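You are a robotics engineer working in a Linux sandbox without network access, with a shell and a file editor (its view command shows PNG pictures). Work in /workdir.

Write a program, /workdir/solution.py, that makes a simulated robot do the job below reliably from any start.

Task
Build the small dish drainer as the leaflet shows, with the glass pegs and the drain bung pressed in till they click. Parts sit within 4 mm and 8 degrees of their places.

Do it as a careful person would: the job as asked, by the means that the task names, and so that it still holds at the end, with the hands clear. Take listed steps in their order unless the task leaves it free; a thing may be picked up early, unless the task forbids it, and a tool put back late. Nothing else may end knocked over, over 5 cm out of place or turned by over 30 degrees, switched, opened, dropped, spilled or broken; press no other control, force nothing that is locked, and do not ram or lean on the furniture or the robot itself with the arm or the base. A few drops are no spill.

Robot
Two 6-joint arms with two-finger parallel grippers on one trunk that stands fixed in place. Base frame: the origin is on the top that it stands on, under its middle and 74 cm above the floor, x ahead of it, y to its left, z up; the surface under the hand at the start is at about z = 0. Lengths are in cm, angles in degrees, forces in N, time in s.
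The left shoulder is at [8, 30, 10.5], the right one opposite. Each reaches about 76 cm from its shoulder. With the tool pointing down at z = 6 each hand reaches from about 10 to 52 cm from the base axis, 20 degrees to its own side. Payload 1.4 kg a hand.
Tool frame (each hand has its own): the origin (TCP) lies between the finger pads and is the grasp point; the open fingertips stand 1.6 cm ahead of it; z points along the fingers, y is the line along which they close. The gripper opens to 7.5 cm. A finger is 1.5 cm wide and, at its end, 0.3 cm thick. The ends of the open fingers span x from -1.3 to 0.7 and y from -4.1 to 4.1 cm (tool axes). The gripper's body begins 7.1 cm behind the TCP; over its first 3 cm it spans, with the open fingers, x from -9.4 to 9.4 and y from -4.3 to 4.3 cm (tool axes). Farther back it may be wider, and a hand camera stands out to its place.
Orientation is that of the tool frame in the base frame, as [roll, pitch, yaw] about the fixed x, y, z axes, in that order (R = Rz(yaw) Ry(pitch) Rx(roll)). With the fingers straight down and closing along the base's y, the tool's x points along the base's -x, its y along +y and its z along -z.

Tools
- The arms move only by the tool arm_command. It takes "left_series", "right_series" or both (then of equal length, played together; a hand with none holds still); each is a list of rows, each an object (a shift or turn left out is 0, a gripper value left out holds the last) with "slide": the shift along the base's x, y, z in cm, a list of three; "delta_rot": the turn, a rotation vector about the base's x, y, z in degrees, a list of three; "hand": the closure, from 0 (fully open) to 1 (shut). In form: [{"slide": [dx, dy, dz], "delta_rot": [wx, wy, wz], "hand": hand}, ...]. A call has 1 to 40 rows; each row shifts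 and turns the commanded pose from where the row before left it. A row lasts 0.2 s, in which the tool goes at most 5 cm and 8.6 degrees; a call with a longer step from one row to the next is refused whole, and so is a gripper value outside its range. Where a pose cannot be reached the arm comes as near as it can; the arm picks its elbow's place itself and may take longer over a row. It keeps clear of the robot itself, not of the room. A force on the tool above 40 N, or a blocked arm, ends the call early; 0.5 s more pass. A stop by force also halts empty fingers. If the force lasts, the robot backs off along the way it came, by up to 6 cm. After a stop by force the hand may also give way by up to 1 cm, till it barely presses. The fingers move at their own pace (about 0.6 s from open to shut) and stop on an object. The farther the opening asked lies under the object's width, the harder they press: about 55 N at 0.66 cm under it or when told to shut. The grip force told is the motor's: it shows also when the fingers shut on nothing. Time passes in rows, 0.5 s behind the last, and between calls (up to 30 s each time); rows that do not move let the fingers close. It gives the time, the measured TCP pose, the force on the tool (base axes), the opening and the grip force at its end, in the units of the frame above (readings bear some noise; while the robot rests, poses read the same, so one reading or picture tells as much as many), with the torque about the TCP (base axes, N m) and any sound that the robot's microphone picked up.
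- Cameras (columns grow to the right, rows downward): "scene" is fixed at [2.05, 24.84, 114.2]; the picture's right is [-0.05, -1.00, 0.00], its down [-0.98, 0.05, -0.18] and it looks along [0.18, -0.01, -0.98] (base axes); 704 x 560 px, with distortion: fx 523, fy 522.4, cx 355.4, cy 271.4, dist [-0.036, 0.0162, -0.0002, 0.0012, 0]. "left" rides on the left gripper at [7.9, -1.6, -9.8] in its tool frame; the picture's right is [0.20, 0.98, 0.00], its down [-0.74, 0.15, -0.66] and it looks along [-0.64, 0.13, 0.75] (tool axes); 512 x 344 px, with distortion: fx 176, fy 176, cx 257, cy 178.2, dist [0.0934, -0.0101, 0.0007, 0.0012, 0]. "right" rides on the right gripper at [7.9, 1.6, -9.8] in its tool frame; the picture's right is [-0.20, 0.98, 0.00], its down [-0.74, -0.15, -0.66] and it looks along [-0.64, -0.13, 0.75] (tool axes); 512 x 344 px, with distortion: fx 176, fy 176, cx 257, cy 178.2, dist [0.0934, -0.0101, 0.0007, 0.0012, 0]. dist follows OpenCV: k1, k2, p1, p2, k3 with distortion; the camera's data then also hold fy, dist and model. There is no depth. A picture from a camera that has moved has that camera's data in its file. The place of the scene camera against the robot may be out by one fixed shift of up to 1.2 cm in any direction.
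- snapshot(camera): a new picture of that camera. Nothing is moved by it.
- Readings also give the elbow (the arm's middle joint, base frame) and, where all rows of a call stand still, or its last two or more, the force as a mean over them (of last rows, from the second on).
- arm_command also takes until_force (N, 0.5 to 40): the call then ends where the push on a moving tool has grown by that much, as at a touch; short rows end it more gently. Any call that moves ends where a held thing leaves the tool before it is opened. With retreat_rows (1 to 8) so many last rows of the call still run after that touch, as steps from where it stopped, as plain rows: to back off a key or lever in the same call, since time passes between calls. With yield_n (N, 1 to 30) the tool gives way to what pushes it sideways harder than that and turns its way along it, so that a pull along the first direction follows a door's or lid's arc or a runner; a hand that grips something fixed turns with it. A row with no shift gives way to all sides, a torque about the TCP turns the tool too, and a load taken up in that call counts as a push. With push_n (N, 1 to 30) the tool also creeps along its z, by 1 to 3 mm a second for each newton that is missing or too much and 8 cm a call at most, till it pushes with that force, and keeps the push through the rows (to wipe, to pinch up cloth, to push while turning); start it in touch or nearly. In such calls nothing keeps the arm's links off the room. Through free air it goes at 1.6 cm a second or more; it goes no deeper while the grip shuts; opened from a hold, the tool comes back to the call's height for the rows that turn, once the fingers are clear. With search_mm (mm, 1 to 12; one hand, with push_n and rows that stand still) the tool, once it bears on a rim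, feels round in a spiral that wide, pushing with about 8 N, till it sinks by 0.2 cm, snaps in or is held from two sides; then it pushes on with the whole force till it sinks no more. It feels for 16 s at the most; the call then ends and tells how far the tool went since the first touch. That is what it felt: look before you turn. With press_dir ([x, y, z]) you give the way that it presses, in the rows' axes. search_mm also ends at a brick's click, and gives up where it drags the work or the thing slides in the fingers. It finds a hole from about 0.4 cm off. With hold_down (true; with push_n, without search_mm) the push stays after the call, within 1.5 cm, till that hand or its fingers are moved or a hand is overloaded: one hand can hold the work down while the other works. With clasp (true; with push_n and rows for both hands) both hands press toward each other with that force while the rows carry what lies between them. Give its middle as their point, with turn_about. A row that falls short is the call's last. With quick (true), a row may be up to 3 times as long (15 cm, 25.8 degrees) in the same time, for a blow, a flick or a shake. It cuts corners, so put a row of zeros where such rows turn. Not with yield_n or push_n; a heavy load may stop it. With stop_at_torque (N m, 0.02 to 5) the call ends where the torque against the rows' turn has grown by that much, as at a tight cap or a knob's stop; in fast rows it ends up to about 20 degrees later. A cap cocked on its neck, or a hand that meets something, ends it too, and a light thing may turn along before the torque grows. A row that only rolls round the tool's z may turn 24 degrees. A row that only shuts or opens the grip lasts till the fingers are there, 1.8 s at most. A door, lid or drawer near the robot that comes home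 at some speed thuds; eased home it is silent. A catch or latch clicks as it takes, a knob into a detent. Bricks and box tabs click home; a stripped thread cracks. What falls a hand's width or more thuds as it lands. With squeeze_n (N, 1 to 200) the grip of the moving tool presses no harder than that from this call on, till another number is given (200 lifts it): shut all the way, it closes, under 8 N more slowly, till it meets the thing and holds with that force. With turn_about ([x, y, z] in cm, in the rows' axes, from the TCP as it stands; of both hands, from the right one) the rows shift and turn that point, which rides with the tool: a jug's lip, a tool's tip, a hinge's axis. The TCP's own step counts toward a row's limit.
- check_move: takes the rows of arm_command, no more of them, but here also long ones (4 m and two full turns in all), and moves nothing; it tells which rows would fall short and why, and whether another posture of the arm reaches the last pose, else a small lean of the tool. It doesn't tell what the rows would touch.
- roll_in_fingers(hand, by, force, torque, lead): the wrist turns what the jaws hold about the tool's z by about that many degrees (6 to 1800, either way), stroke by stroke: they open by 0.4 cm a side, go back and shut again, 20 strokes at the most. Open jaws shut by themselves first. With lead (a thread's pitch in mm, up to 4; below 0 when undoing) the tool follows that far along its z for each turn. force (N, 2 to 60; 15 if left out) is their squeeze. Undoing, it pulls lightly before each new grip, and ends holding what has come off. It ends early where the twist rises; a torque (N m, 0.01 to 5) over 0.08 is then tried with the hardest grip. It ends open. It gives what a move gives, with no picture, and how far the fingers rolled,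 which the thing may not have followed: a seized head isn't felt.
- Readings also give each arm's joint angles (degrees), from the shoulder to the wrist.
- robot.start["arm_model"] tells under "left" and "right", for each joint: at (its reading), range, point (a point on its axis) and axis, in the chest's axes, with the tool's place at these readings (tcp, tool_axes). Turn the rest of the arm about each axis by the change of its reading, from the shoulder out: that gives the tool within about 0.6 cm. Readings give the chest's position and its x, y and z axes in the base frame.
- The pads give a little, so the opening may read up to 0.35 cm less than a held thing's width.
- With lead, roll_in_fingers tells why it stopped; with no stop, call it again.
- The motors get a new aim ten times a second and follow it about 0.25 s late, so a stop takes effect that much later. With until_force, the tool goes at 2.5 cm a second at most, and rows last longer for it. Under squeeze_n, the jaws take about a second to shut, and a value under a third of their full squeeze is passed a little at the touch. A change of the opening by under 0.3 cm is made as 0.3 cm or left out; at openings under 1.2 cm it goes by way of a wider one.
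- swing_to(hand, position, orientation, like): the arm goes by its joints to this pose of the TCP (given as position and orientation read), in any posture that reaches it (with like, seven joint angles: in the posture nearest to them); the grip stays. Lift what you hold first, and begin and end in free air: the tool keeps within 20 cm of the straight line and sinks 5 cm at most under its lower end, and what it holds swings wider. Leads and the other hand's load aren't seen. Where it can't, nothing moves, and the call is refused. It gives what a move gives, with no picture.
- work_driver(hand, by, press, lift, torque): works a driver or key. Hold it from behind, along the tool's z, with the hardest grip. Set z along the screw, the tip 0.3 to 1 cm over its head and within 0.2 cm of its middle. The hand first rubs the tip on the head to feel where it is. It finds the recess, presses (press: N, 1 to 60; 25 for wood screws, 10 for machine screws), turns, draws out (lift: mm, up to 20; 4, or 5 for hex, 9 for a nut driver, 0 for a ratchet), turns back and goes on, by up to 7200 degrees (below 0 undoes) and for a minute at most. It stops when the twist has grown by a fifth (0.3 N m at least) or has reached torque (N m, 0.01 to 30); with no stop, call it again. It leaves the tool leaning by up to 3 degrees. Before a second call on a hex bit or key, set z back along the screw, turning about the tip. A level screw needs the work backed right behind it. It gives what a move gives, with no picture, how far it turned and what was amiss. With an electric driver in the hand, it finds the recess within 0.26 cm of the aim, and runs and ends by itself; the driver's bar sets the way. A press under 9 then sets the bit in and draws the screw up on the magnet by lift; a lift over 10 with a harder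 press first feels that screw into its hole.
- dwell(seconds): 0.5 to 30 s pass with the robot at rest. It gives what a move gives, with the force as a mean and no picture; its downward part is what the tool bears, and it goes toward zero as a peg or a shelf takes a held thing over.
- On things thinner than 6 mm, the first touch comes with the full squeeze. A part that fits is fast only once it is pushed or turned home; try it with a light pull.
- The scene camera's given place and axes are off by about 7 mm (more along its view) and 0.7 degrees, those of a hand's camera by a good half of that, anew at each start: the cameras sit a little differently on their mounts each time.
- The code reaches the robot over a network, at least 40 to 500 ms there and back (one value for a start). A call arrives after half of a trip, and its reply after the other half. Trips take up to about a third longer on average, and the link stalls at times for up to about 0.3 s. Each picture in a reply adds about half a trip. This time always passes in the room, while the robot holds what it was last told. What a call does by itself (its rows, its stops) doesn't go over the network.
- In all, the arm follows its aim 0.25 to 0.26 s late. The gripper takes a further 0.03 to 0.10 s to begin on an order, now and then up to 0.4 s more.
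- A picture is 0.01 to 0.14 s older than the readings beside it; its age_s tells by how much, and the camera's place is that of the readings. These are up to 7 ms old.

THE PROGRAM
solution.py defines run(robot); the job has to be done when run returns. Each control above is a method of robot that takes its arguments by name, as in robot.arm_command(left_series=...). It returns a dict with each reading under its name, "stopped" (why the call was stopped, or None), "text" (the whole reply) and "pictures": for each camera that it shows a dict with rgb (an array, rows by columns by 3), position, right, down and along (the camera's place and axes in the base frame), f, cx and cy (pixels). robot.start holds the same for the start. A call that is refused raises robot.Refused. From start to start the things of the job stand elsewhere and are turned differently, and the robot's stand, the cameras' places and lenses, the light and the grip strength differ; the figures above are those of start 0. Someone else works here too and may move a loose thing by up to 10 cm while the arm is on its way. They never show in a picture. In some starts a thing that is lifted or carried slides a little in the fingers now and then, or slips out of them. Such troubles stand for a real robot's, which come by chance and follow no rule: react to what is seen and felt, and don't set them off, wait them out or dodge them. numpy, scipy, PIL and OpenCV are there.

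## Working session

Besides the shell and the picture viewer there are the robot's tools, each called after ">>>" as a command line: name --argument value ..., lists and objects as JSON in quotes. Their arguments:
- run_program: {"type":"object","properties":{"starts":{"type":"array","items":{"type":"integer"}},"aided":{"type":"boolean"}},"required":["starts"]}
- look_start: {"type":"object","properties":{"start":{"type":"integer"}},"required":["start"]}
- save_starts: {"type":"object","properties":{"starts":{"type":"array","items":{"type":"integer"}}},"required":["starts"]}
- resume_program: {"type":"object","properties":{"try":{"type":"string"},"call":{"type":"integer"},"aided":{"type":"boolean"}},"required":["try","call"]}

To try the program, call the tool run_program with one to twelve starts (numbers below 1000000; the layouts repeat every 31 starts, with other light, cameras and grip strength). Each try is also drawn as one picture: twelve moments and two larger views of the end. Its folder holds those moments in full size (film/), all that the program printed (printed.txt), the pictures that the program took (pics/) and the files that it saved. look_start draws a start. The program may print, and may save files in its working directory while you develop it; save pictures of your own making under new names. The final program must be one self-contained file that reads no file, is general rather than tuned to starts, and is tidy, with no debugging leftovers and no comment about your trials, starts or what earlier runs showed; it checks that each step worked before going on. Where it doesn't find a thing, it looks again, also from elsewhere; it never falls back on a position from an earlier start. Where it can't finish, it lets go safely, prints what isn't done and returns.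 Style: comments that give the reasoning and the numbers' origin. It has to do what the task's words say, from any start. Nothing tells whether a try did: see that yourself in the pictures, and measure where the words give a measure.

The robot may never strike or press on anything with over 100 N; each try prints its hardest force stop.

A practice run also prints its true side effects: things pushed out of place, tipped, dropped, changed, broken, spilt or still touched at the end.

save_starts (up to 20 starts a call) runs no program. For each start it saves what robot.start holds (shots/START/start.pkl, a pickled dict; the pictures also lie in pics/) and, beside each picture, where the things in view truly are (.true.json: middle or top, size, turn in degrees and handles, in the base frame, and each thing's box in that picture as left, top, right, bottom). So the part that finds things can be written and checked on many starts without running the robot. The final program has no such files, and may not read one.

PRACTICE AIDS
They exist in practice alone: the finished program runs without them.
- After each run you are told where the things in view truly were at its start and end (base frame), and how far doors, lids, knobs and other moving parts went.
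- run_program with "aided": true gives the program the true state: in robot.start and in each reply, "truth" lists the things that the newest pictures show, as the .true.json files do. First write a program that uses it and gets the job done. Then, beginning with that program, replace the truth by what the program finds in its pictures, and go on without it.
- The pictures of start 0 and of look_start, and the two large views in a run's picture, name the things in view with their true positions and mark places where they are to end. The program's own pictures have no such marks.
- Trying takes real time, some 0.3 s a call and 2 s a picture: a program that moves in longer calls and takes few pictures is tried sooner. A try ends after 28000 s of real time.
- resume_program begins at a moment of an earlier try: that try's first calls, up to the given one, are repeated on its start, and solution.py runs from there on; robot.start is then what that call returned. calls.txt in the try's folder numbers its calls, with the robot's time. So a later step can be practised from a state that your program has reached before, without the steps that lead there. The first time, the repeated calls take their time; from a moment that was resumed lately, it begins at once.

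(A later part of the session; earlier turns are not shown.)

```bash
cd /workdir && cat src/8_job.py
```

```text
# ---------------------------------------------------------------------------------------------
# The job
# ---------------------------------------------------------------------------------------------

# Tool places (tray frame) and headings from which the cameras see the tray and the kit.
TRAY_VIEWS = {'left': [(0, -4, 18, 0), (-8, -2, 13, -70), (8, -3, 13, 80), (0, 8, 14, 0)],
              'right': [(16, -3, 19, 75), (12, -9, 17, 0), (16, 8, 17, 135), (4, -4, 17, 75)]}
KIT_VIEWS = [(-20, -6, 20, 70), (-16, 6, 19, 10), (16, 4, 19, -25), (30, -2, 19, -50), (21, -12, 21, -75)]
# Headings and distances from which to look at the place where a part went missing.
CIRCUIT = [(0, 5), (0, -6), (48, 4), (90, 7), (0, 14), (-48, 4), (-90, 7)]


class Job:
    def __init__(self, robot):
        self.scene, self.arms = Scene(), [Arm(robot, 'left'), Arm(robot, 'right')]
        self.arm, self.grip, self.seated, self.berths = self.arms[0], None, [], {}
        add = self.scene.add
        add(mast_kind, None, flat(0, 0))
        for arm in self.arms:
            add(shoulder_kind, None, flat(*arm.shoulder[:2]))
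        self.tray = add(tray_kind)
        self.rails = [add(rail_kind), add(rail_kind)]
        stand = add(hoop_stand_kind)
        self.hoops = [add(hoop_kind, stand, flat(x, 0, 90, 0.4)) for x in HOLES]
        self.cup = add(cup_kind)
        stand = add(peg_stand_kind)
        self.pegs = [add(peg_kind, stand, seat) for seat in PEG_SEATS]
        self.divider = add(divider_kind, add(divider_stand_kind), flat(0, 0, 0, 0.4))
        self.bung = add(bung_kind)

    # ----- moving about

    @property
    def other(self):
        return self.arms[self.arm is self.arms[0]]

    @property
    def pivot(self):
        """The lowest point that travels with the hand, in the tool frame."""
        return self.arm.load.local[:3, 3] if self.arm.load else FINGERTIP

    def overhang(self, tool):
        """How far a part that is held askew hangs below the pivot."""
        part = self.arm.load
        if not (part and part.fallen):
            return 0
        return (tool @ part.local)[2, 3] - carry(tool @ part.local, part.kind.grains)[:, 2].min()

    def step_clear(self):
        """Away from the nearer of the mast and the other shoulder, where the robot's guard may
        have stopped the hand."""
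        T = self.arm.pose
        away = min(((T[:3, 3] - point) * (1, 1, 0) for point in (0 * X, self.other.shoulder)), key=norm)
        self.arm.move(shifted(T, 5 * unit(away)))

    def travel(self, goal, height=OVER_ALL):
        """A row that falls short ends the call, so the rest of the way is then planned anew."""
        arm = self.arm
        end = arm.chain.solve(goal, pivot=self.pivot)[0]
        height += max(self.overhang(goal), self.overhang(arm.pose))
        for _ in range(2):
            reply = arm.follow(arm.route(end, height, self.pivot), rest=3)
            if reply['stopped']:
                raise Trouble(f"the arm was stopped on its way ({reply['stopped']})")
            if 'out of reach' not in reply['text']:
                return
            if 'would meet' in reply['text'] and carry(arm.pose, self.pivot)[2] > TALLEST:
                self.step_clear()

    def rise(self, height, **options):
        """Straight up till the lowest point is that high."""
        arm = self.arm
        return arm.follow(arm.climb(arm.q, height + self.overhang(arm.pose), self.pivot), **options)

    def view_from(self, goal, height=OVER_ALL):
        """A picture from about this pose. The mast and the other arm's shoulder get a wide berth,
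        since the robot's own guard does not know the errors of its readings."""
        for point, berth in ((0 * X, 16), (self.other.shoulder, 22)):
            away = (goal[:3, 3] - point) * (1, 1, 0)
            goal = shifted(goal, unit(away) * max(0, berth - norm(away)))
        self.travel(goal, height)
        return self.arm.look()

    def hover(self, goal):
        """Look down on where the tool is to go, from over all things and a little behind."""
        rise = OVER_ALL - carry(goal, self.pivot)[2]
        return self.view_from(shifted(goal, rise * (Z + 0.25 * unit(goal[:3, 0] * (1, 1, 0)))))

    def look_from(self, x, y, z, heading):
        frame = self.tray.pose @ flat(0, 0, 180 * (yaw_of(self.tray.pose) > 0))
        goal = shifted(facing(yaw_of(frame) + 90 + heading), carry(frame, (x, y, z)))
        return self.view_from(goal, min(z - 2, OVER_ALL))

    def toward(self, point, heading=0):
        """The tool at a point, its camera looking `heading` degrees aside from the arm's own line."""
        x, y, _ = point - self.arm.shoulder
        return shifted(facing(np.arctan2(y, x) / RAD + heading), point)

    def look_at(self, point, heading=0, back=7, height=OVER_ALL):
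        """From `back` cm before a point, as far as the arm has room and reach."""
        T, foot = self.toward(point, heading), self.arm.shoulder * (1, 1, 0)
        way = (point + back * T[:3, 0] - foot) * (1, 1, 0)
        T[:3, 3] = foot + unit(way) * np.clip(norm(way), 15, 41) + (height + 1.6) * Z
        view = self.view_from(T)
        self.scene.note_table(view)
        return view

    def park(self):
        """Fold the arm away to its own side, well over the table."""
        arm, side = self.arm, np.sign(self.arm.shoulder[1])
        place = arm.shoulder * (1, 1, 0) + (15, 18 * side, 21)
        for _ in range(3):
            self.travel(shifted(facing(50 * side, 20 * pose(turn=50 * side * Z)[:3, :3] @ -Y), place), 17)
            if norm(arm.pose[:3, 3] - place) < 5:
                return
            self.step_clear()
        raise Trouble(f'the {arm.side} arm could not be folded away')

    def use(self, arm):
        if arm is not self.arm:
            self.park()
            self.arm = arm
        if arm.table is None:
            self.calibrate([], TRAY_VIEWS[arm.side])

    # ----- finding things

    def calibrate(self, views, places):
        """Correct the working arm's figures from views of the tray; more views are appended."""
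        arm, tray = self.arm, self.tray
        first = arm is self.arms[0]
        calibration = Calibration(arm, tray.pose, not first)

        def add(view):
            fit = calibration.add_tray(view, self.scene.outline(view, tray, self.groundwork))
            if first:
                tray.local = calibration.tray
            return fit.share

        for place in places:
            views.append(self.look_from(*place))
            if len(calibration.sightings) < 3:
                calibration.add_fingers(views[-1])
            add(views[-1])
        shares = [add(view) for view in views]
        say('cal', arm.side, np.array(shares), calibration.x[:6], calibration.x[12:])  #D
        if len(calibration.sightings) < 3:
            raise Trouble(f'the {arm.side} camera could not make out the base')
        arm.table = table_colour(views)
        for view in views:
            self.scene.note_table(view)

    def find_tray(self):
        """Sets the tray's rough pose, which the calibration needs; gives the views taken."""
        arm, views = self.arm, [self.arm.look()]
        for place in ((21, 24, 19), (22, 6, 19), (20, 44, 19)):
            views.append(self.view_from(shifted(facing(0), place)))
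            arm.table = table_colour(views)
            for found in candidates(views, tray_kind.patches, 180, np.array([28, 22, 0]), 30):
                for self.tray.local in (found, found @ flat(0, 0, 180)):
                    trial = Calibration(arm, self.tray.local, False)
                    trial.add_fingers(views[-1])
                    fit = trial.add_tray(views[-1], tray_kind.outline.rows)
                    if fit.share > 0.75 and fit.count > 150:
                        return views
        raise Lost('the base was not found')

    def survey(self):
        left, self.arm = self.arms
        self.park()
        self.arm, tray = left, self.tray
        views = self.find_tray()
        self.calibrate(views, TRAY_VIEWS['left'] + KIT_VIEWS)
        tray.missing = False
        for thing in self.scene.things:
            if thing.local is None:
                found = self.scene.find(views, thing, tray.pose[:3, 3], 50)
                say(thing.kind.name, found and (thing.pose[:2, 3], round(yaw_of(thing.pose))), end='; ')  #D
        say()  #D

    def search(self, thing):
        """Look for a thing round its last place and then over the whole table, with either arm."""
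        say(' SEARCH', thing.kind.name)  #D
        TAG[0] = f'search {thing.kind.name}'  #D
        arms = [self.arm] if thing is self.tray else [self.arm, self.other]
        if thing.local is not None:
            arms.sort(key=lambda arm: max(55, norm((thing.pose[:3, 3] - arm.shoulder)[:2])))
        for arm in arms:
            self.use(arm)
            if not arm.load:
                arm.grip(7.5)
            if self.hunt(thing) if thing.fallen else self.sweep(thing):
                return
        raise Lost(f'the {thing.kind.name} was not found')

    def sweep(self, thing):
        """For a thing that stands on the table as it should. A part may also have been upset."""
        views, middle = [], self.tray.pose[:3, 3]
        if thing.local is not None:
            centre = thing.pose[:3, 3]
            for heading, back in CIRCUIT:
                views.append(self.look_at(centre, heading, back))
                if self.scene.find(views, thing, centre, 13):
                    return True
        for x, y in ((0, -30), (0, -42), (-14, -32), (12, -32), (17, -15), (17, 15), (0, 32)):
            views.append(self.look_at(middle + (x, y, 0)))
            if self.scene.find(views[-3:], thing, middle + (x, y, 0), 22):
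                return True
        return thing.kind in HANDLING and thing.local is not None and self.hunt(thing)

    def hunt(self, part):
        """For a part that fell. The camera circles the place, and then the likeliest places that
        this shows or else those round about, till it has had a close and convincing sight."""
        scene, kind, last = self.scene, part.kind, part.pose
        homes = [(parent, local) for parent, local in (self.origin, (self.tray, self.seat)) if parent]
        hunches = [shifted(last, -scene.drop(part, 30) * Z)] + [parent.pose @ local for parent, local in homes]
        centre = carry(last, kind.middle)
        around = [hunches[-1][:3, 3], *centre + 14 * spokes(6)]
        visited, best = [], (-np.inf, 0, last)
        for _ in range(5):
            height = max(OVER_ALL, 11 + 0.6 * kind.top)
            views = [self.look_at(centre, heading, back, height) for heading, back in CIRCUIT]
            found = scene.trace(views, part, centre, hunches + [best[2]] * bool(visited))
            visited.append(centre)
            say(' TRACE v%d' % views[0].n, centre, *['%.0f/%.2f %s %s' % (m, s, carry(T, kind.middle).round(1), T[:3, 2]) for m, s, T in found[:3]])  #D
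            places = [carry(T, kind.middle) for _, _, T in found]
            best = max(best, found[0], key=lambda entry: entry[0])
            if best is found[0] and best[1] > 0.72 and norm((places[0] - centre)[:2]) < 7:
                break
            centre = max(places[:4] + around,
                         key=lambda place: min(7, *(norm((place - old)[:2]) for old in visited)))
        part.local, part.missing = (best[2], False) if best[1] > 0.5 else (last, True)
        if not part.missing:
            self.settle(part, homes)
        return not part.missing

    def settle(self, part, homes):
        """A part that was found may be back in its stand, or in its seat. The pictures put things
        a little low, so otherwise its height is taken from what it rests on."""
        T, kind = part.pose, part.kind
        part.fallen = not upright(T)
        for parent, local in homes:
            off = inv(parent.pose @ local) @ T
            off = off @ flat(0, 0, -kind.repeat * round(yaw_of(off) / kind.repeat))
            if norm(off[:2, 3]) < 0.5 and norm(turn_of(off)) < 7 and off[2, 3] < HANDLING[kind].entry - 0.3:
                part.parent, part.local = parent, local @ off if parent is self.tray else local
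                say(' HOME', parent.kind.name, motion(off))  #D
                return
        sink = self.scene.drop(part)
        if abs(sink) < 0.8:
            part.local = shifted(T, -sink * Z)
        say(' LIES', carry(part.pose, kind.middle), part.pose[:3, 2], 'sink %.2f' % sink)  #D

    @property
    def groundwork(self):
        return [self.tray] + [rail for rail in self.rails if rail.parent is self.tray]

    def sight(self, view, thing, shift, turn, members=None):
        """Take a loose thing's place from this picture, which is what counts for a hand this near."""
        fit = self.scene.fit(view, thing, shift, turn, members)
        say(' v%d %s %.2f %d' % (view.n, thing.kind.name, fit.share, fit.count), fit.step, end='')  #D
        # A leaning hand may have too little of it in view, and it sees a hoop only edge-on.
        if fit.count < 12 or thing.kind is hoop_kind:
            return thing.pose
        if fit.share < SURE and shift > 0.2 and abs(thing.pose[2, 3]) < 0.3:
            if self.scene.find([view], thing, thing.pose[:3, 3], 11, max(GOOD, fit.share + 0.1)):
                say(' REFOUND from %.2f' % fit.share, end='')  #D
                raise Missing(thing)
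        if fit.share < GOOD:
            raise Missing(thing)
        thing.local = fit.level
        return fit.seen

    def sight_tray(self, view, part, slack=1):
        """Near the cup little else shows, so for the divider the cup counts as part of the tray."""
        members = self.groundwork + [self.cup] * (part is self.divider)
        return self.sight(view, self.tray, 0.2 * slack, 0.5 * slack, members)

    def sight_site(self, view, part, slack=1):
        """The tray's pose as the parts that form this part's seat show it; they have some play."""
        tray = self.sight_tray(view, part, slack)
        site = {hoop_kind: self.rails, divider_kind: [self.cup]}.get(part.kind)
        if site:
            fit = Fit(view, self.scene.outline(view, self.tray, site), inv(view.camera) @ tray,
                      spread((0.1, 0.1, 0.03), (0.05, 0.05, 0.7), inv(self.tray.pose) @ site[0].pose))
            say(' site %.2f %d' % (fit.share, fit.count), fit.step, end='')  #D
            if fit.share > GOOD:
                return view.camera @ fit.pose
        return tray

    def sight_held(self, view, part):
        """The part's pose in the hand. One picture tells little about depth, so the part counts as
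        unmoved unless a slide (downward, with a turn between the pads) fits clearly better."""
        if part.kind is hoop_kind and not self.grip.rough:
            return part.local           # seen edge-on, and its chrome mirrors what lies behind it
        tool, rows, eye = inv(part.local), self.scene.outline(view, part), inv(view.arm.mount)
        firm = spread(0.05, (0.3, 0.3, 0.3 * (part.kind.repeat > 1) + 0.01), tool)
< truncated lines 300-419 >
...   def feet(self):
        part = self.arm.load
        return carry(part.local, [self.grip.leg * X] if self.grip.leg else part.kind.feet)

    def gauge(self, part, seat):
        """The tool pose at which the held part is in its seat, from a new picture of both."""
        view = self.arm.look()
        place, local = self.sight_site(view, part) @ seat, self.sight_held(view, part)
        say(' off', motion(inv(place) @ self.arm.pose @ local))  #D
        return place @ inv(local)

    def offset(self, goal):
        """How far the held part is from its seat (tray axes): sideways at its middle, and upward
        at its highest foot."""
        away = (carry(self.arm.pose, self.feet) - carry(goal, self.feet)) @ self.tray.pose[:3, :3]
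        return np.r_[away[:, :2].mean(0), away[:, 2].max()]

    def land(self, goal, offset, play=0.11, tries=3):
        self.arm.land(shifted(goal, self.tray.pose[:3, :3] @ offset), self.feet, play, tries)

    def lift(self, by):
        self.arm.move(shifted(self.arm.pose, by * Z), self.pivot, step=0.5)

    def sink(self, by):
        """Down at 6 mm a second, till the part touches."""
        self.arm.move(shifted(self.arm.pose, -by * Z), self.pivot, step=0.125, until_force=4)

    def stand(self, part, goal):
        """Stand the part on the rim beside its seat, which tells how far it has slid in the
        fingers. A hoop that has sagged is also pushed level on its two feet."""
        arm, how = self.arm, HANDLING[part.kind]
        height = max(self.offset(goal)[2], how.entry) + 1.2
        self.lift(height - self.offset(goal)[2])
        self.land(goal, (0.6, 0, height - 0.4), 0.2, 2)
        self.sink(height - how.inside)
        if not self.grip.rough:     # a pinch would give
            arm.push(10 if part.kind is hoop_kind else 3)
        say(' NOTE feel %.2f' % (self.offset(goal)[2] - how.entry), motion(inv(goal @ part.local) @ arm.pose @ part.local), arm.force)  #D
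        return self.offset(goal)[2] - how.entry

    def feel(self, part, goal, regrip):
        """The goal, corrected by touch. A hoop that has slid far is held by too little of its bend,
        and rolls; while it stands, the pads can part a little and take it lower down."""
        arm, slid = self.arm, self.stand(part, goal)
        if part.kind is hoop_kind and not self.grip.rough and (slid > 0.6 or regrip and slid > -0.3):
            lower = shifted(arm.pose, -slid * Z)
            arm.push(1)
            arm.grip(1.25)
            arm.move(lower, step=0.5, until_force=10)
            arm.grip(0)
            say(' NOTE regrip', arm.opening, motion(inv(lower) @ arm.pose))  #D
            slid = self.stand(part, goal)
        if abs(slid) > 0.2:
            slide = inv(arm.pose) @ shifted(arm.pose, -slid * Z)
            part.local, goal = slide @ part.local, goal @ inv(slide)
            self.holds = [part.local]
        return goal

    def insert(self, part, seat):
        """Get the part into the mouth of its seat. The arm lands with about as much scatter as
        the seats have play, so it dips gently, and after a miss tries the next likeliest spot."""
        arm, how, aim = self.arm, HANDLING[part.kind], Aim(0.25 if self.grip.rough else 0.15)
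        TAG[0] = f'over {part.kind.name}'  #D
        self.sight_site(self.hover(self.tray.pose @ seat @ inv(part.local)), part, 3)
        say()  #D
        self.travel(shifted(self.tray.pose @ seat, (how.entry + 2.5) * Z) @ inv(part.local))
        TAG[0] = f'align {part.kind.name}'  #D
        gap = 1.6       # the first dip starts high, in case the part has slid down unseen
        self.land(self.gauge(part, seat), (how.entry + gap) * Z, 0.3, 1)
        for attempt in range(24 if self.grip.rough else 48):
            if attempt % 2 == 0:
                goal = self.gauge(part, seat)
            self.land(goal, (how.entry + gap) * Z + aim.best)
            if norm(self.offset(goal)[:2]) > 1.5:
                raise Trouble(f'the {part.kind.name} could not be brought over its seat')
            arm.clicked, gap = False, 0.5
            self.sink(self.offset(goal)[2] - how.inside + 0.45)
            offset = self.offset(goal)
            say(' PECK', aim.best[:2], np.r_[offset, turn_of(inv(goal @ part.local) @ arm.pose @ part.local)], arm.force, arm.opening)  #D
            if offset[2] <= how.inside or how.clicks and arm.clicked:
                return goal
            if offset[2] < how.entry + 0.3:
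                stop = 'rim' if offset[2] > how.entry - 0.3 else 'ribs'
                aim.missed(offset, stop if part is self.divider else None)
            if offset[2] > how.entry + 0.3 or attempt % 6 == 3:
                goal = self.feel(part, goal, regrip=attempt % 12 == 9)
            elif how.stiff and attempt % 2:
                arm.push(8, search_mm=4)
                say(' RUB', motion(inv(goal @ part.local) @ arm.pose @ part.local))  #D
                if self.offset(goal)[2] <= how.inside:
                    goal = self.gauge(part, seat)       # rubbing can turn it between the pads
                    if self.offset(goal)[2] <= how.inside:
                        return goal
            self.lift(how.entry + 1.1 - self.offset(goal)[2])
        self.set_down(*self.origin)
        raise Trouble(f'the {part.kind.name} did not go into its seat from this grip')

    def press(self, part, goal, hard):
        """Push a part home that has entered its seat, and take the load off again."""
        arm, how = self.arm, HANDLING[part.kind]
        VERBOSE[0] = True  #D
        if self.offset(goal)[2] > 0:
            arm.move(shifted(goal, -0.2 * Z), self.pivot, step=0.25, until_force=5)
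        say(' DOWN', motion(inv(goal @ part.local) @ arm.pose @ part.local))  #D
        if self.grip.rough:     # a pinch would give; if need be the part is taken anew in its seat
            VERBOSE[0] = False  #D
            return
        if part is self.bung and not arm.clicked:       # too low to tell its rim by the height
            arm.push(10, search_mm=4)
            arm.push(1)
        # Push fits take 5 to 25 N; near 30 N the joints' friction can trip the robot's own stop.
        for force in (15, 22, 28, 30) if hard else (9, 12):
            if not (arm.clicked if how.clicks else self.offset(goal)[2] < 0.25):
                arm.push(force)
                arm.push(1)
        VERBOSE[0] = False  #D

    def let_go(self, opening, height):
        """Fingers that came in aslant leave the same way before they rise."""
        arm = self.arm
        arm.grip(opening)
        if self.grip and self.grip.rough:
            arm.move(shifted(arm.pose, 3.5 * self.grip.way(arm.pose)), step=0.7)
        self.rise(height, step=1)

    def release(self, part, parent, local):
        part.parent, part.local, part.fallen, self.arm.load = parent, local, False, None
        self.let_go(self.grip.opening, carry(part.pose, part.kind.grains)[:, 2].max() + 1.75)

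    def proudness(self, part, local):
        return carry(local, part.kind.feet)[:, 2].max() - self.seat[2, 3]

    def inspect(self, part, T):
        """Whether a part that was let go is down in its seat. Seen from beside the tool pose `T`, a
        part that stands proud shows it; a doubt is settled from the other side."""
        seat, fits = self.seat, []
        TAG[0] = f'placed {part.kind.name}'  #D
        for side in np.array([1, -1]) * np.sign(T[:3, 1] @ self.tray.pose[:3, 0]):
            aside = (7 * side * T[:3, 1] - 3 * T[:3, 0]) * (1, 1, 0)
            view = self.view_from(shifted(T, aside + (OVER_ALL - carry(T, FINGERTIP)[2]) * Z))
            fit = Fit(view, self.scene.outline(view, part),
                      inv(view.camera) @ self.sight_tray(view, part, 2) @ seat,
                      spread((0.12, 0.12, 0.45), (1, 1.5, 0.7 * (part.kind.repeat > 1))))
            fit.local = seat @ inv(fit.guess) @ fit.pose
            height = self.proudness(part, fit.local)
            say(' placed %.2f %d' % (fit.share, fit.count), fit.step, 'height %.2f' % height)  #D
            if fit.share > 0.5 and height < HANDLING[part.kind].proud:
                return True
            fits.append(fit)
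        fit = max(fits, key=lambda fit: fit.share)
        if fit.share <= 0.5:
            raise Fallen(part, 'did not stay in its seat')
        part.local = fit.local
        return False

    def attempt(self, part, seat):
        """One go at a part, from wherever it is; True once it is home."""
        how = HANDLING[part.kind]
        self.use(self.arm)
        for thing in (self.tray, part.root):
            if thing.missing:
                self.search(thing)
        standing = part.parent is self.tray and norm((part.local - seat)[:2, 3]) < 1
        if standing and not how.clicks and self.inspect(part, self.toward(part.pose[:3, 3])):
            return True
        if not self.arm.load:
            self.stopover = self.choose(part, seat)
            if not standing:
                self.origin = part.parent, part.local
            self.failed.append(self.grip)
            self.take(part)
            if self.grip.rough:
                self.extract(part)
            elif not (standing and how.clicks):
                self.lift(how.entry + 1 if standing else how.lift)
            self.failed.pop()
        if self.stopover is not None:
            self.set_down(None, self.stopover)
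            return False
        seat = self.seat
        goal = self.gauge(part, seat) if standing and how.clicks else self.insert(part, seat)
        # A hard push needs a nearly upright tool; otherwise the part is taken anew in its seat.
        hard = how.clicks and not self.grip.rough and (standing or self.arm.pose[2, 2] < -np.cos(22 * RAD))
        self.press(part, goal, hard)
        if hard and not self.arm.clicked:
            if part is self.bung:       # it may have tipped between the pads; the table rights it
                self.set_down(*self.origin)
            raise Trouble(f'the {part.kind.name} did not click')
        self.release(part, self.tray, seat)
        return how.clicks and self.arm.clicked or not self.grip.rough and self.inspect(part, self.arm.pose)

    def install(self, part, seat):
        """Bring a part home, starting over from whatever state a trouble leaves."""
        self.origin, self.seat, self.failed = (part.parent, part.local), seat, []
        for arm in self.arms:
            arm.clicked = False
        for attempt in range(10):
            try:
                say('==', part.kind.name, attempt, CALLS[0])  #D
                if self.attempt(part, seat):
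                    self.seated.append(part)
                    return True
                say('NOTE not home')  #D
            except Lost as trouble:
                say('\nTROUBLE', trouble)  #D
                print(f'Leaving it for now: {trouble}.')
                break
            except Trouble as trouble:
                say('\nTROUBLE', trouble)  #D
                VERBOSE[0] = False  #D
                print(f'Starting over: {trouble}.')
                self.withdraw()
        self.free_hand()
        return False

    def free_hand(self):
        """Put back what is held; failing that, lower it till it bears and let go there."""
        arm = self.arm
        for last in (False, False, True):
            try:
                if arm.load and last:
                    self.sink(arm.load.pose[2, 3] + 1)
                    part, arm.load = arm.load, None
                    raise Fallen(part, 'had to be let go on the way')
                if arm.load:
                    self.set_down(*self.origin)
            except Trouble as trouble:
                print(f'Trouble: {trouble}.')
                self.withdraw()

    def set_down(self, parent, local):
        """Let the held part go at this place, once it bears on it. On the bare table it settles in
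        its own way, and has to be looked at afterwards."""
        arm, part = self.arm, self.arm.load
        place = local if parent is None else parent.pose @ local
        TAG[0] = f'set down {part.kind.name}'  #D
        self.travel(shifted(place, 3 * Z) @ inv(part.local))
        arm.land(shifted(place, 1.5 * Z) @ inv(part.local), [self.pivot], 0.3, tries=1)
        self.sink(2.2)
        arm.push(2)
        say(' SET', motion(inv(place) @ arm.pose @ part.local), arm.force)  #D
        self.release(part, parent, local)
        part.fallen = part.missing = parent is None

    def withdraw(self):
        """Out of harm's way, with whatever is held."""
        try:
            if self.arm.load:
                self.rise(OVER_ALL, step=1)
            else:
                self.let_go(self.arm.opening + 1.2, OVER_ALL)
        except Trouble as trouble:
            print(f'Trouble: {trouble}.')

    def fill(self, parts, seats, way):
        """Seat like parts, beginning with the one that lies farthest in this direction. They can take
        each other's seats, so one that gives trouble waits till the others are out of its way."""
        waiting = sorted((part for part in parts if part not in self.seated),
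                         key=lambda part: np.inf if part.root.missing else -part.pose[:3, 3] @ way)
        for part in waiting:
            if part not in self.berths:
                self.berths[part] = seats.pop(0)
            if self.install(part, self.berths[part]):
                continue
            if part.parent is not self.tray:
                seats.insert(0, self.berths.pop(part))
            if len(parts) > 1 and waiting.count(part) < 2:
                waiting.append(part)

    def build(self):
        """The leaflet's steps: parts, their seats, the order of taking them, and what they rest in."""
        self.survey()
        steps = [(self.rails, [flat(-4.5, y, 0, FLOOR) for y in (9, 0)], Y, []),
                 (self.hoops, [flat(x - 4.5, 4.5, 90, FLOOR) for x in HOLES], X, self.rails),
                 ([self.cup], [flat(*FRAME[:2], 0, FLOOR)], X, []),
                 ([self.divider], [flat(*FRAME[:2], 0, FLOOR + 0.4)], X, [self.cup]),
                 (self.pegs, [flat(x, y, 0, FLOOR) for x, y, _ in SOCKETS], -X, []),
                 ([self.bung], [flat(*RING[:2], 0, FLOOR)], X, [])]
        # A part that fell out of reach may be within it once the stands round it are empty.
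        for parts, seats, way, needs in steps + steps:
            if all(need in self.seated for need in needs):
                self.fill(parts, seats, way)


def run(robot):
    robot = Counted(robot)  #D
    job = Job(robot)
    try:
        job.build()
        job.park()
    except Trouble as trouble:
        print(f'Giving up: {trouble}.')
    finally:  #D
        save_log(robot)  #D
    left = [thing.kind.name for thing in job.scene.things
            if thing.kind in HANDLING and thing not in job.seated]
    print(f"Not done: {', '.join(left)}." if left else 'All parts are in their seats.')
```

```bash
cd /workdir && sed -n 296,422p src/8_job.py
```

```text
        if part.kind is hoop_kind and not self.grip.rough:
            return part.local           # seen edge-on, and its chrome mirrors what lies behind it
        tool, rows, eye = inv(part.local), self.scene.outline(view, part), inv(view.arm.mount)
        firm = spread(0.05, (0.3, 0.3, 0.3 * (part.kind.repeat > 1) + 0.01), tool)
        loose = (firm + spread(0, 4 * Y, tool) + spread(0.7 * Z, 0)
                 + spread(0, 3 * self.grip.wire, pose(self.grip.leg * X)))
        fits = [Fit(view, rows, eye @ hold, firm) for hold in self.holds]
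        fits.append(Fit(view, rows, eye @ self.holds[0], loose))
        best = np.argmax([fit.share for fit in fits] - np.r_[0, [0.02] * (len(fits) - 2), 0.1])
        say(' held', *['%.2f' % f.share for f in fits], fits[0].count, fits[0].step, fits[-1].step, end='')  #D
        if fits[best].share < 0.5:
            return part.local
        if best == len(self.holds):
            say(' SLID', end='')  #D
            self.holds[1:] = [view.arm.mount @ fits[best].pose]
            best = -1
        part.local = self.holds[best]
        return view.arm.mount @ fits[best].pose

    # ----- taking and seating

    def choose(self, part, seat):
        """Settle on the arm, the grip and the way round in which the part goes in. If it cannot go
        in as it lies, this gives a place on the table from which it can."""
        for _ in range(4):
            arms = [(0, self.arm), (2 + 1.5 * (self.other.table is None), self.other)]
            planner = Planner(self.scene, arms, part, self.tray.pose @ seat, self.failed)
            direct = planner.to_seat()
            arm, self.grip, goal = direct or planner.to_table() or (None,) * 3
            if arm is self.arm:
                self.way_out = planner.way_out(self.grip) if self.grip.rough else None
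                if direct:
                    self.seat = inv(self.tray.pose) @ goal
                return None if direct else goal
            if arm:
                self.use(arm)
            else:
                break
        raise Lost(f'neither arm can take the {part.kind.name} as it lies')

    def reach(self, part):
        """Bring the open fingers down round a part that stands upright."""
        arm, grip, root = self.arm, self.grip, part.root
        aim = inv(root.pose) @ part.pose @ grip.pose
        TAG[0] = f'hover {part.kind.name}'  #D
        self.sight(self.hover(root.pose @ aim), root, 0.5, 3)
        arm.grip(grip.opening)
        above = (part.kind.top + 1 - carry(grip.pose, FINGERTIP)[2]) * Z
        self.travel(shifted(root.pose @ aim, above + Z))
        TAG[0] = f'near {part.kind.name}'  #D
        for _ in range(3):
            before = root.pose @ aim
            goal = self.sight(arm.look(), root, 0.25, 1.5) @ aim
            over = arm.chain.forward(arm.chain.solve(shifted(goal, above), arm.q, FINGERTIP)[0])
            arm.land(over, [FINGERTIP], 0.15, tries=4)
            if norm((goal - before)[:3, 3]) < 0.4:
                break
        if arm.miss(goal, [FINGERTIP]) > 0.45:
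            raise Trouble(f'the fingers could not be brought over the {part.kind.name}')
        stopped = arm.move(goal, step=0.5, until_force=14)['stopped']
        if (arm.pose - goal)[2, 3] > (0.6 if stopped else 1.2):
            raise Trouble('the fingers met something on their way down')
        for _ in range(2):
            if arm.miss(goal, [FINGERTIP]) > 0.4:       # they would shove it aside as they shut
                say(' DRIFT %.2f' % arm.miss(goal, [FINGERTIP]), end='')  #D
                arm.move(shifted(goal, (arm.pose - goal)[2, 3] * Z), step=0.5, until_force=10)

    def stoop(self, part):
        """The same for a part that lies. The fingertips go on till they touch what it lies on, or
        3 mm past their place; then the load is taken off them, so that they can shut."""
        arm, goal = self.arm, part.pose @ self.grip.pose
        back = self.grip.way(goal)
        arm.grip(self.grip.opening)
        self.travel(shifted(goal, 4 * back))
        arm.land(shifted(goal, 2 * back), [FINGERTIP], 0.2, tries=2)
        arm.move(shifted(goal, 0.3 * Z), step=0.5, until_force=10)
        if (arm.pose - goal)[2, 3] < 1:
            self.sink((arm.pose - goal)[2, 3] + 0.4)
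        say(' stoop', motion(inv(goal) @ arm.pose), (arm.pose - goal)[:3, 3], arm.force)  #D

    def take(self, part):
        arm, grip, root = self.arm, self.grip, part.root
        (self.stoop if grip.rough else self.reach)(part)
        arm.grip(0)
        if abs(arm.opening + 0.1 - grip.width) > 0.3 + 0.12 * grip.width * grip.rough or arm.opening < 0.1:
            raise Fallen(part, f'was not between the fingers, which shut to {arm.opening} cm')
        TAG[0] = f'shut {part.kind.name}'  #D
        view = arm.look()
        say()  #D
        if grip.rough:      # the pads have pushed it about on what it lies on
            level = inv(part.pose) @ pose(carry(arm.pose, FINGERTIP))
            self.scene.pin([view], part, spread((0.3, 0.3, 0.1), (1, 1, 3), level))
            say(' pinched', *['%.2f' % f['share'] for f in LOG[-1]['fits']], end='')  #D
            seen = part.pose
        else:
            seen = self.sight(view, root, 0.15, 1) @ inv(root.pose) @ part.pose
        part.parent, part.local = arm, inv(arm.pose) @ seen
        say(' raw', motion(part.local @ grip.pose), end='')  #D
        if grip.rough or part.kind is hoop_kind:
            # The pads set its plane; only the place within that plane comes from the picture.
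            x, _, z, roll, pitch, yaw = motion(part.local @ grip.pose)
            wire = part.local[:3, :3] @ grip.wire       # but a wire can sit at any turn about itself
            part.local = pose((x, 0, z), pitch * Y + wire * (wire @ (roll, 0, yaw))) @ inv(grip.pose)
        arm.load, arm.width, self.holds = part, arm.opening, [part.local]
        say(' shut', arm.opening, motion(part.local @ grip.pose), 'axis', arm.pose[:3, 2], 'x', arm.pose[:3, 0], arm.q)  #D

    def extract(self, part):
        """Free a part that was pinched where it lay, and see how it has settled between the pads."""
        arm, tool = self.arm, inv(part.local)
        for shift in self.way_out:
            if shift.any():
                arm.move(shifted(arm.pose, shift), step=0.5, until_force=15)
        self.rise(OVER_ALL, step=1.2)
        TAG[0] = f'held {part.kind.name}'  #D
        view, tip = arm.look(), tool @ pose(FINGERTIP)
        doubt = spread((0.2, 0.03, 0.2), (1, 4, 1), tip) + spread(0, 3 * self.grip.wire, pose(tip[:3, 3]))
        fit = Fit(view, self.scene.outline(view, part), inv(arm.mount) @ part.local, doubt)
        say(' inhand v%d %.2f %d' % (view.n, fit.share, fit.count), motion(arm.mount @ fit.pose @ tool), arm.opening)  #D
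        if fit.share > 0.5:
            part.local = arm.mount @ fit.pose
        self.holds = [part.local]

    @property
    def feet(self):
        part = self.arm.load
        return carry(part.local, [self.grip.leg * X] if self.grip.leg else part.kind.feet)
```

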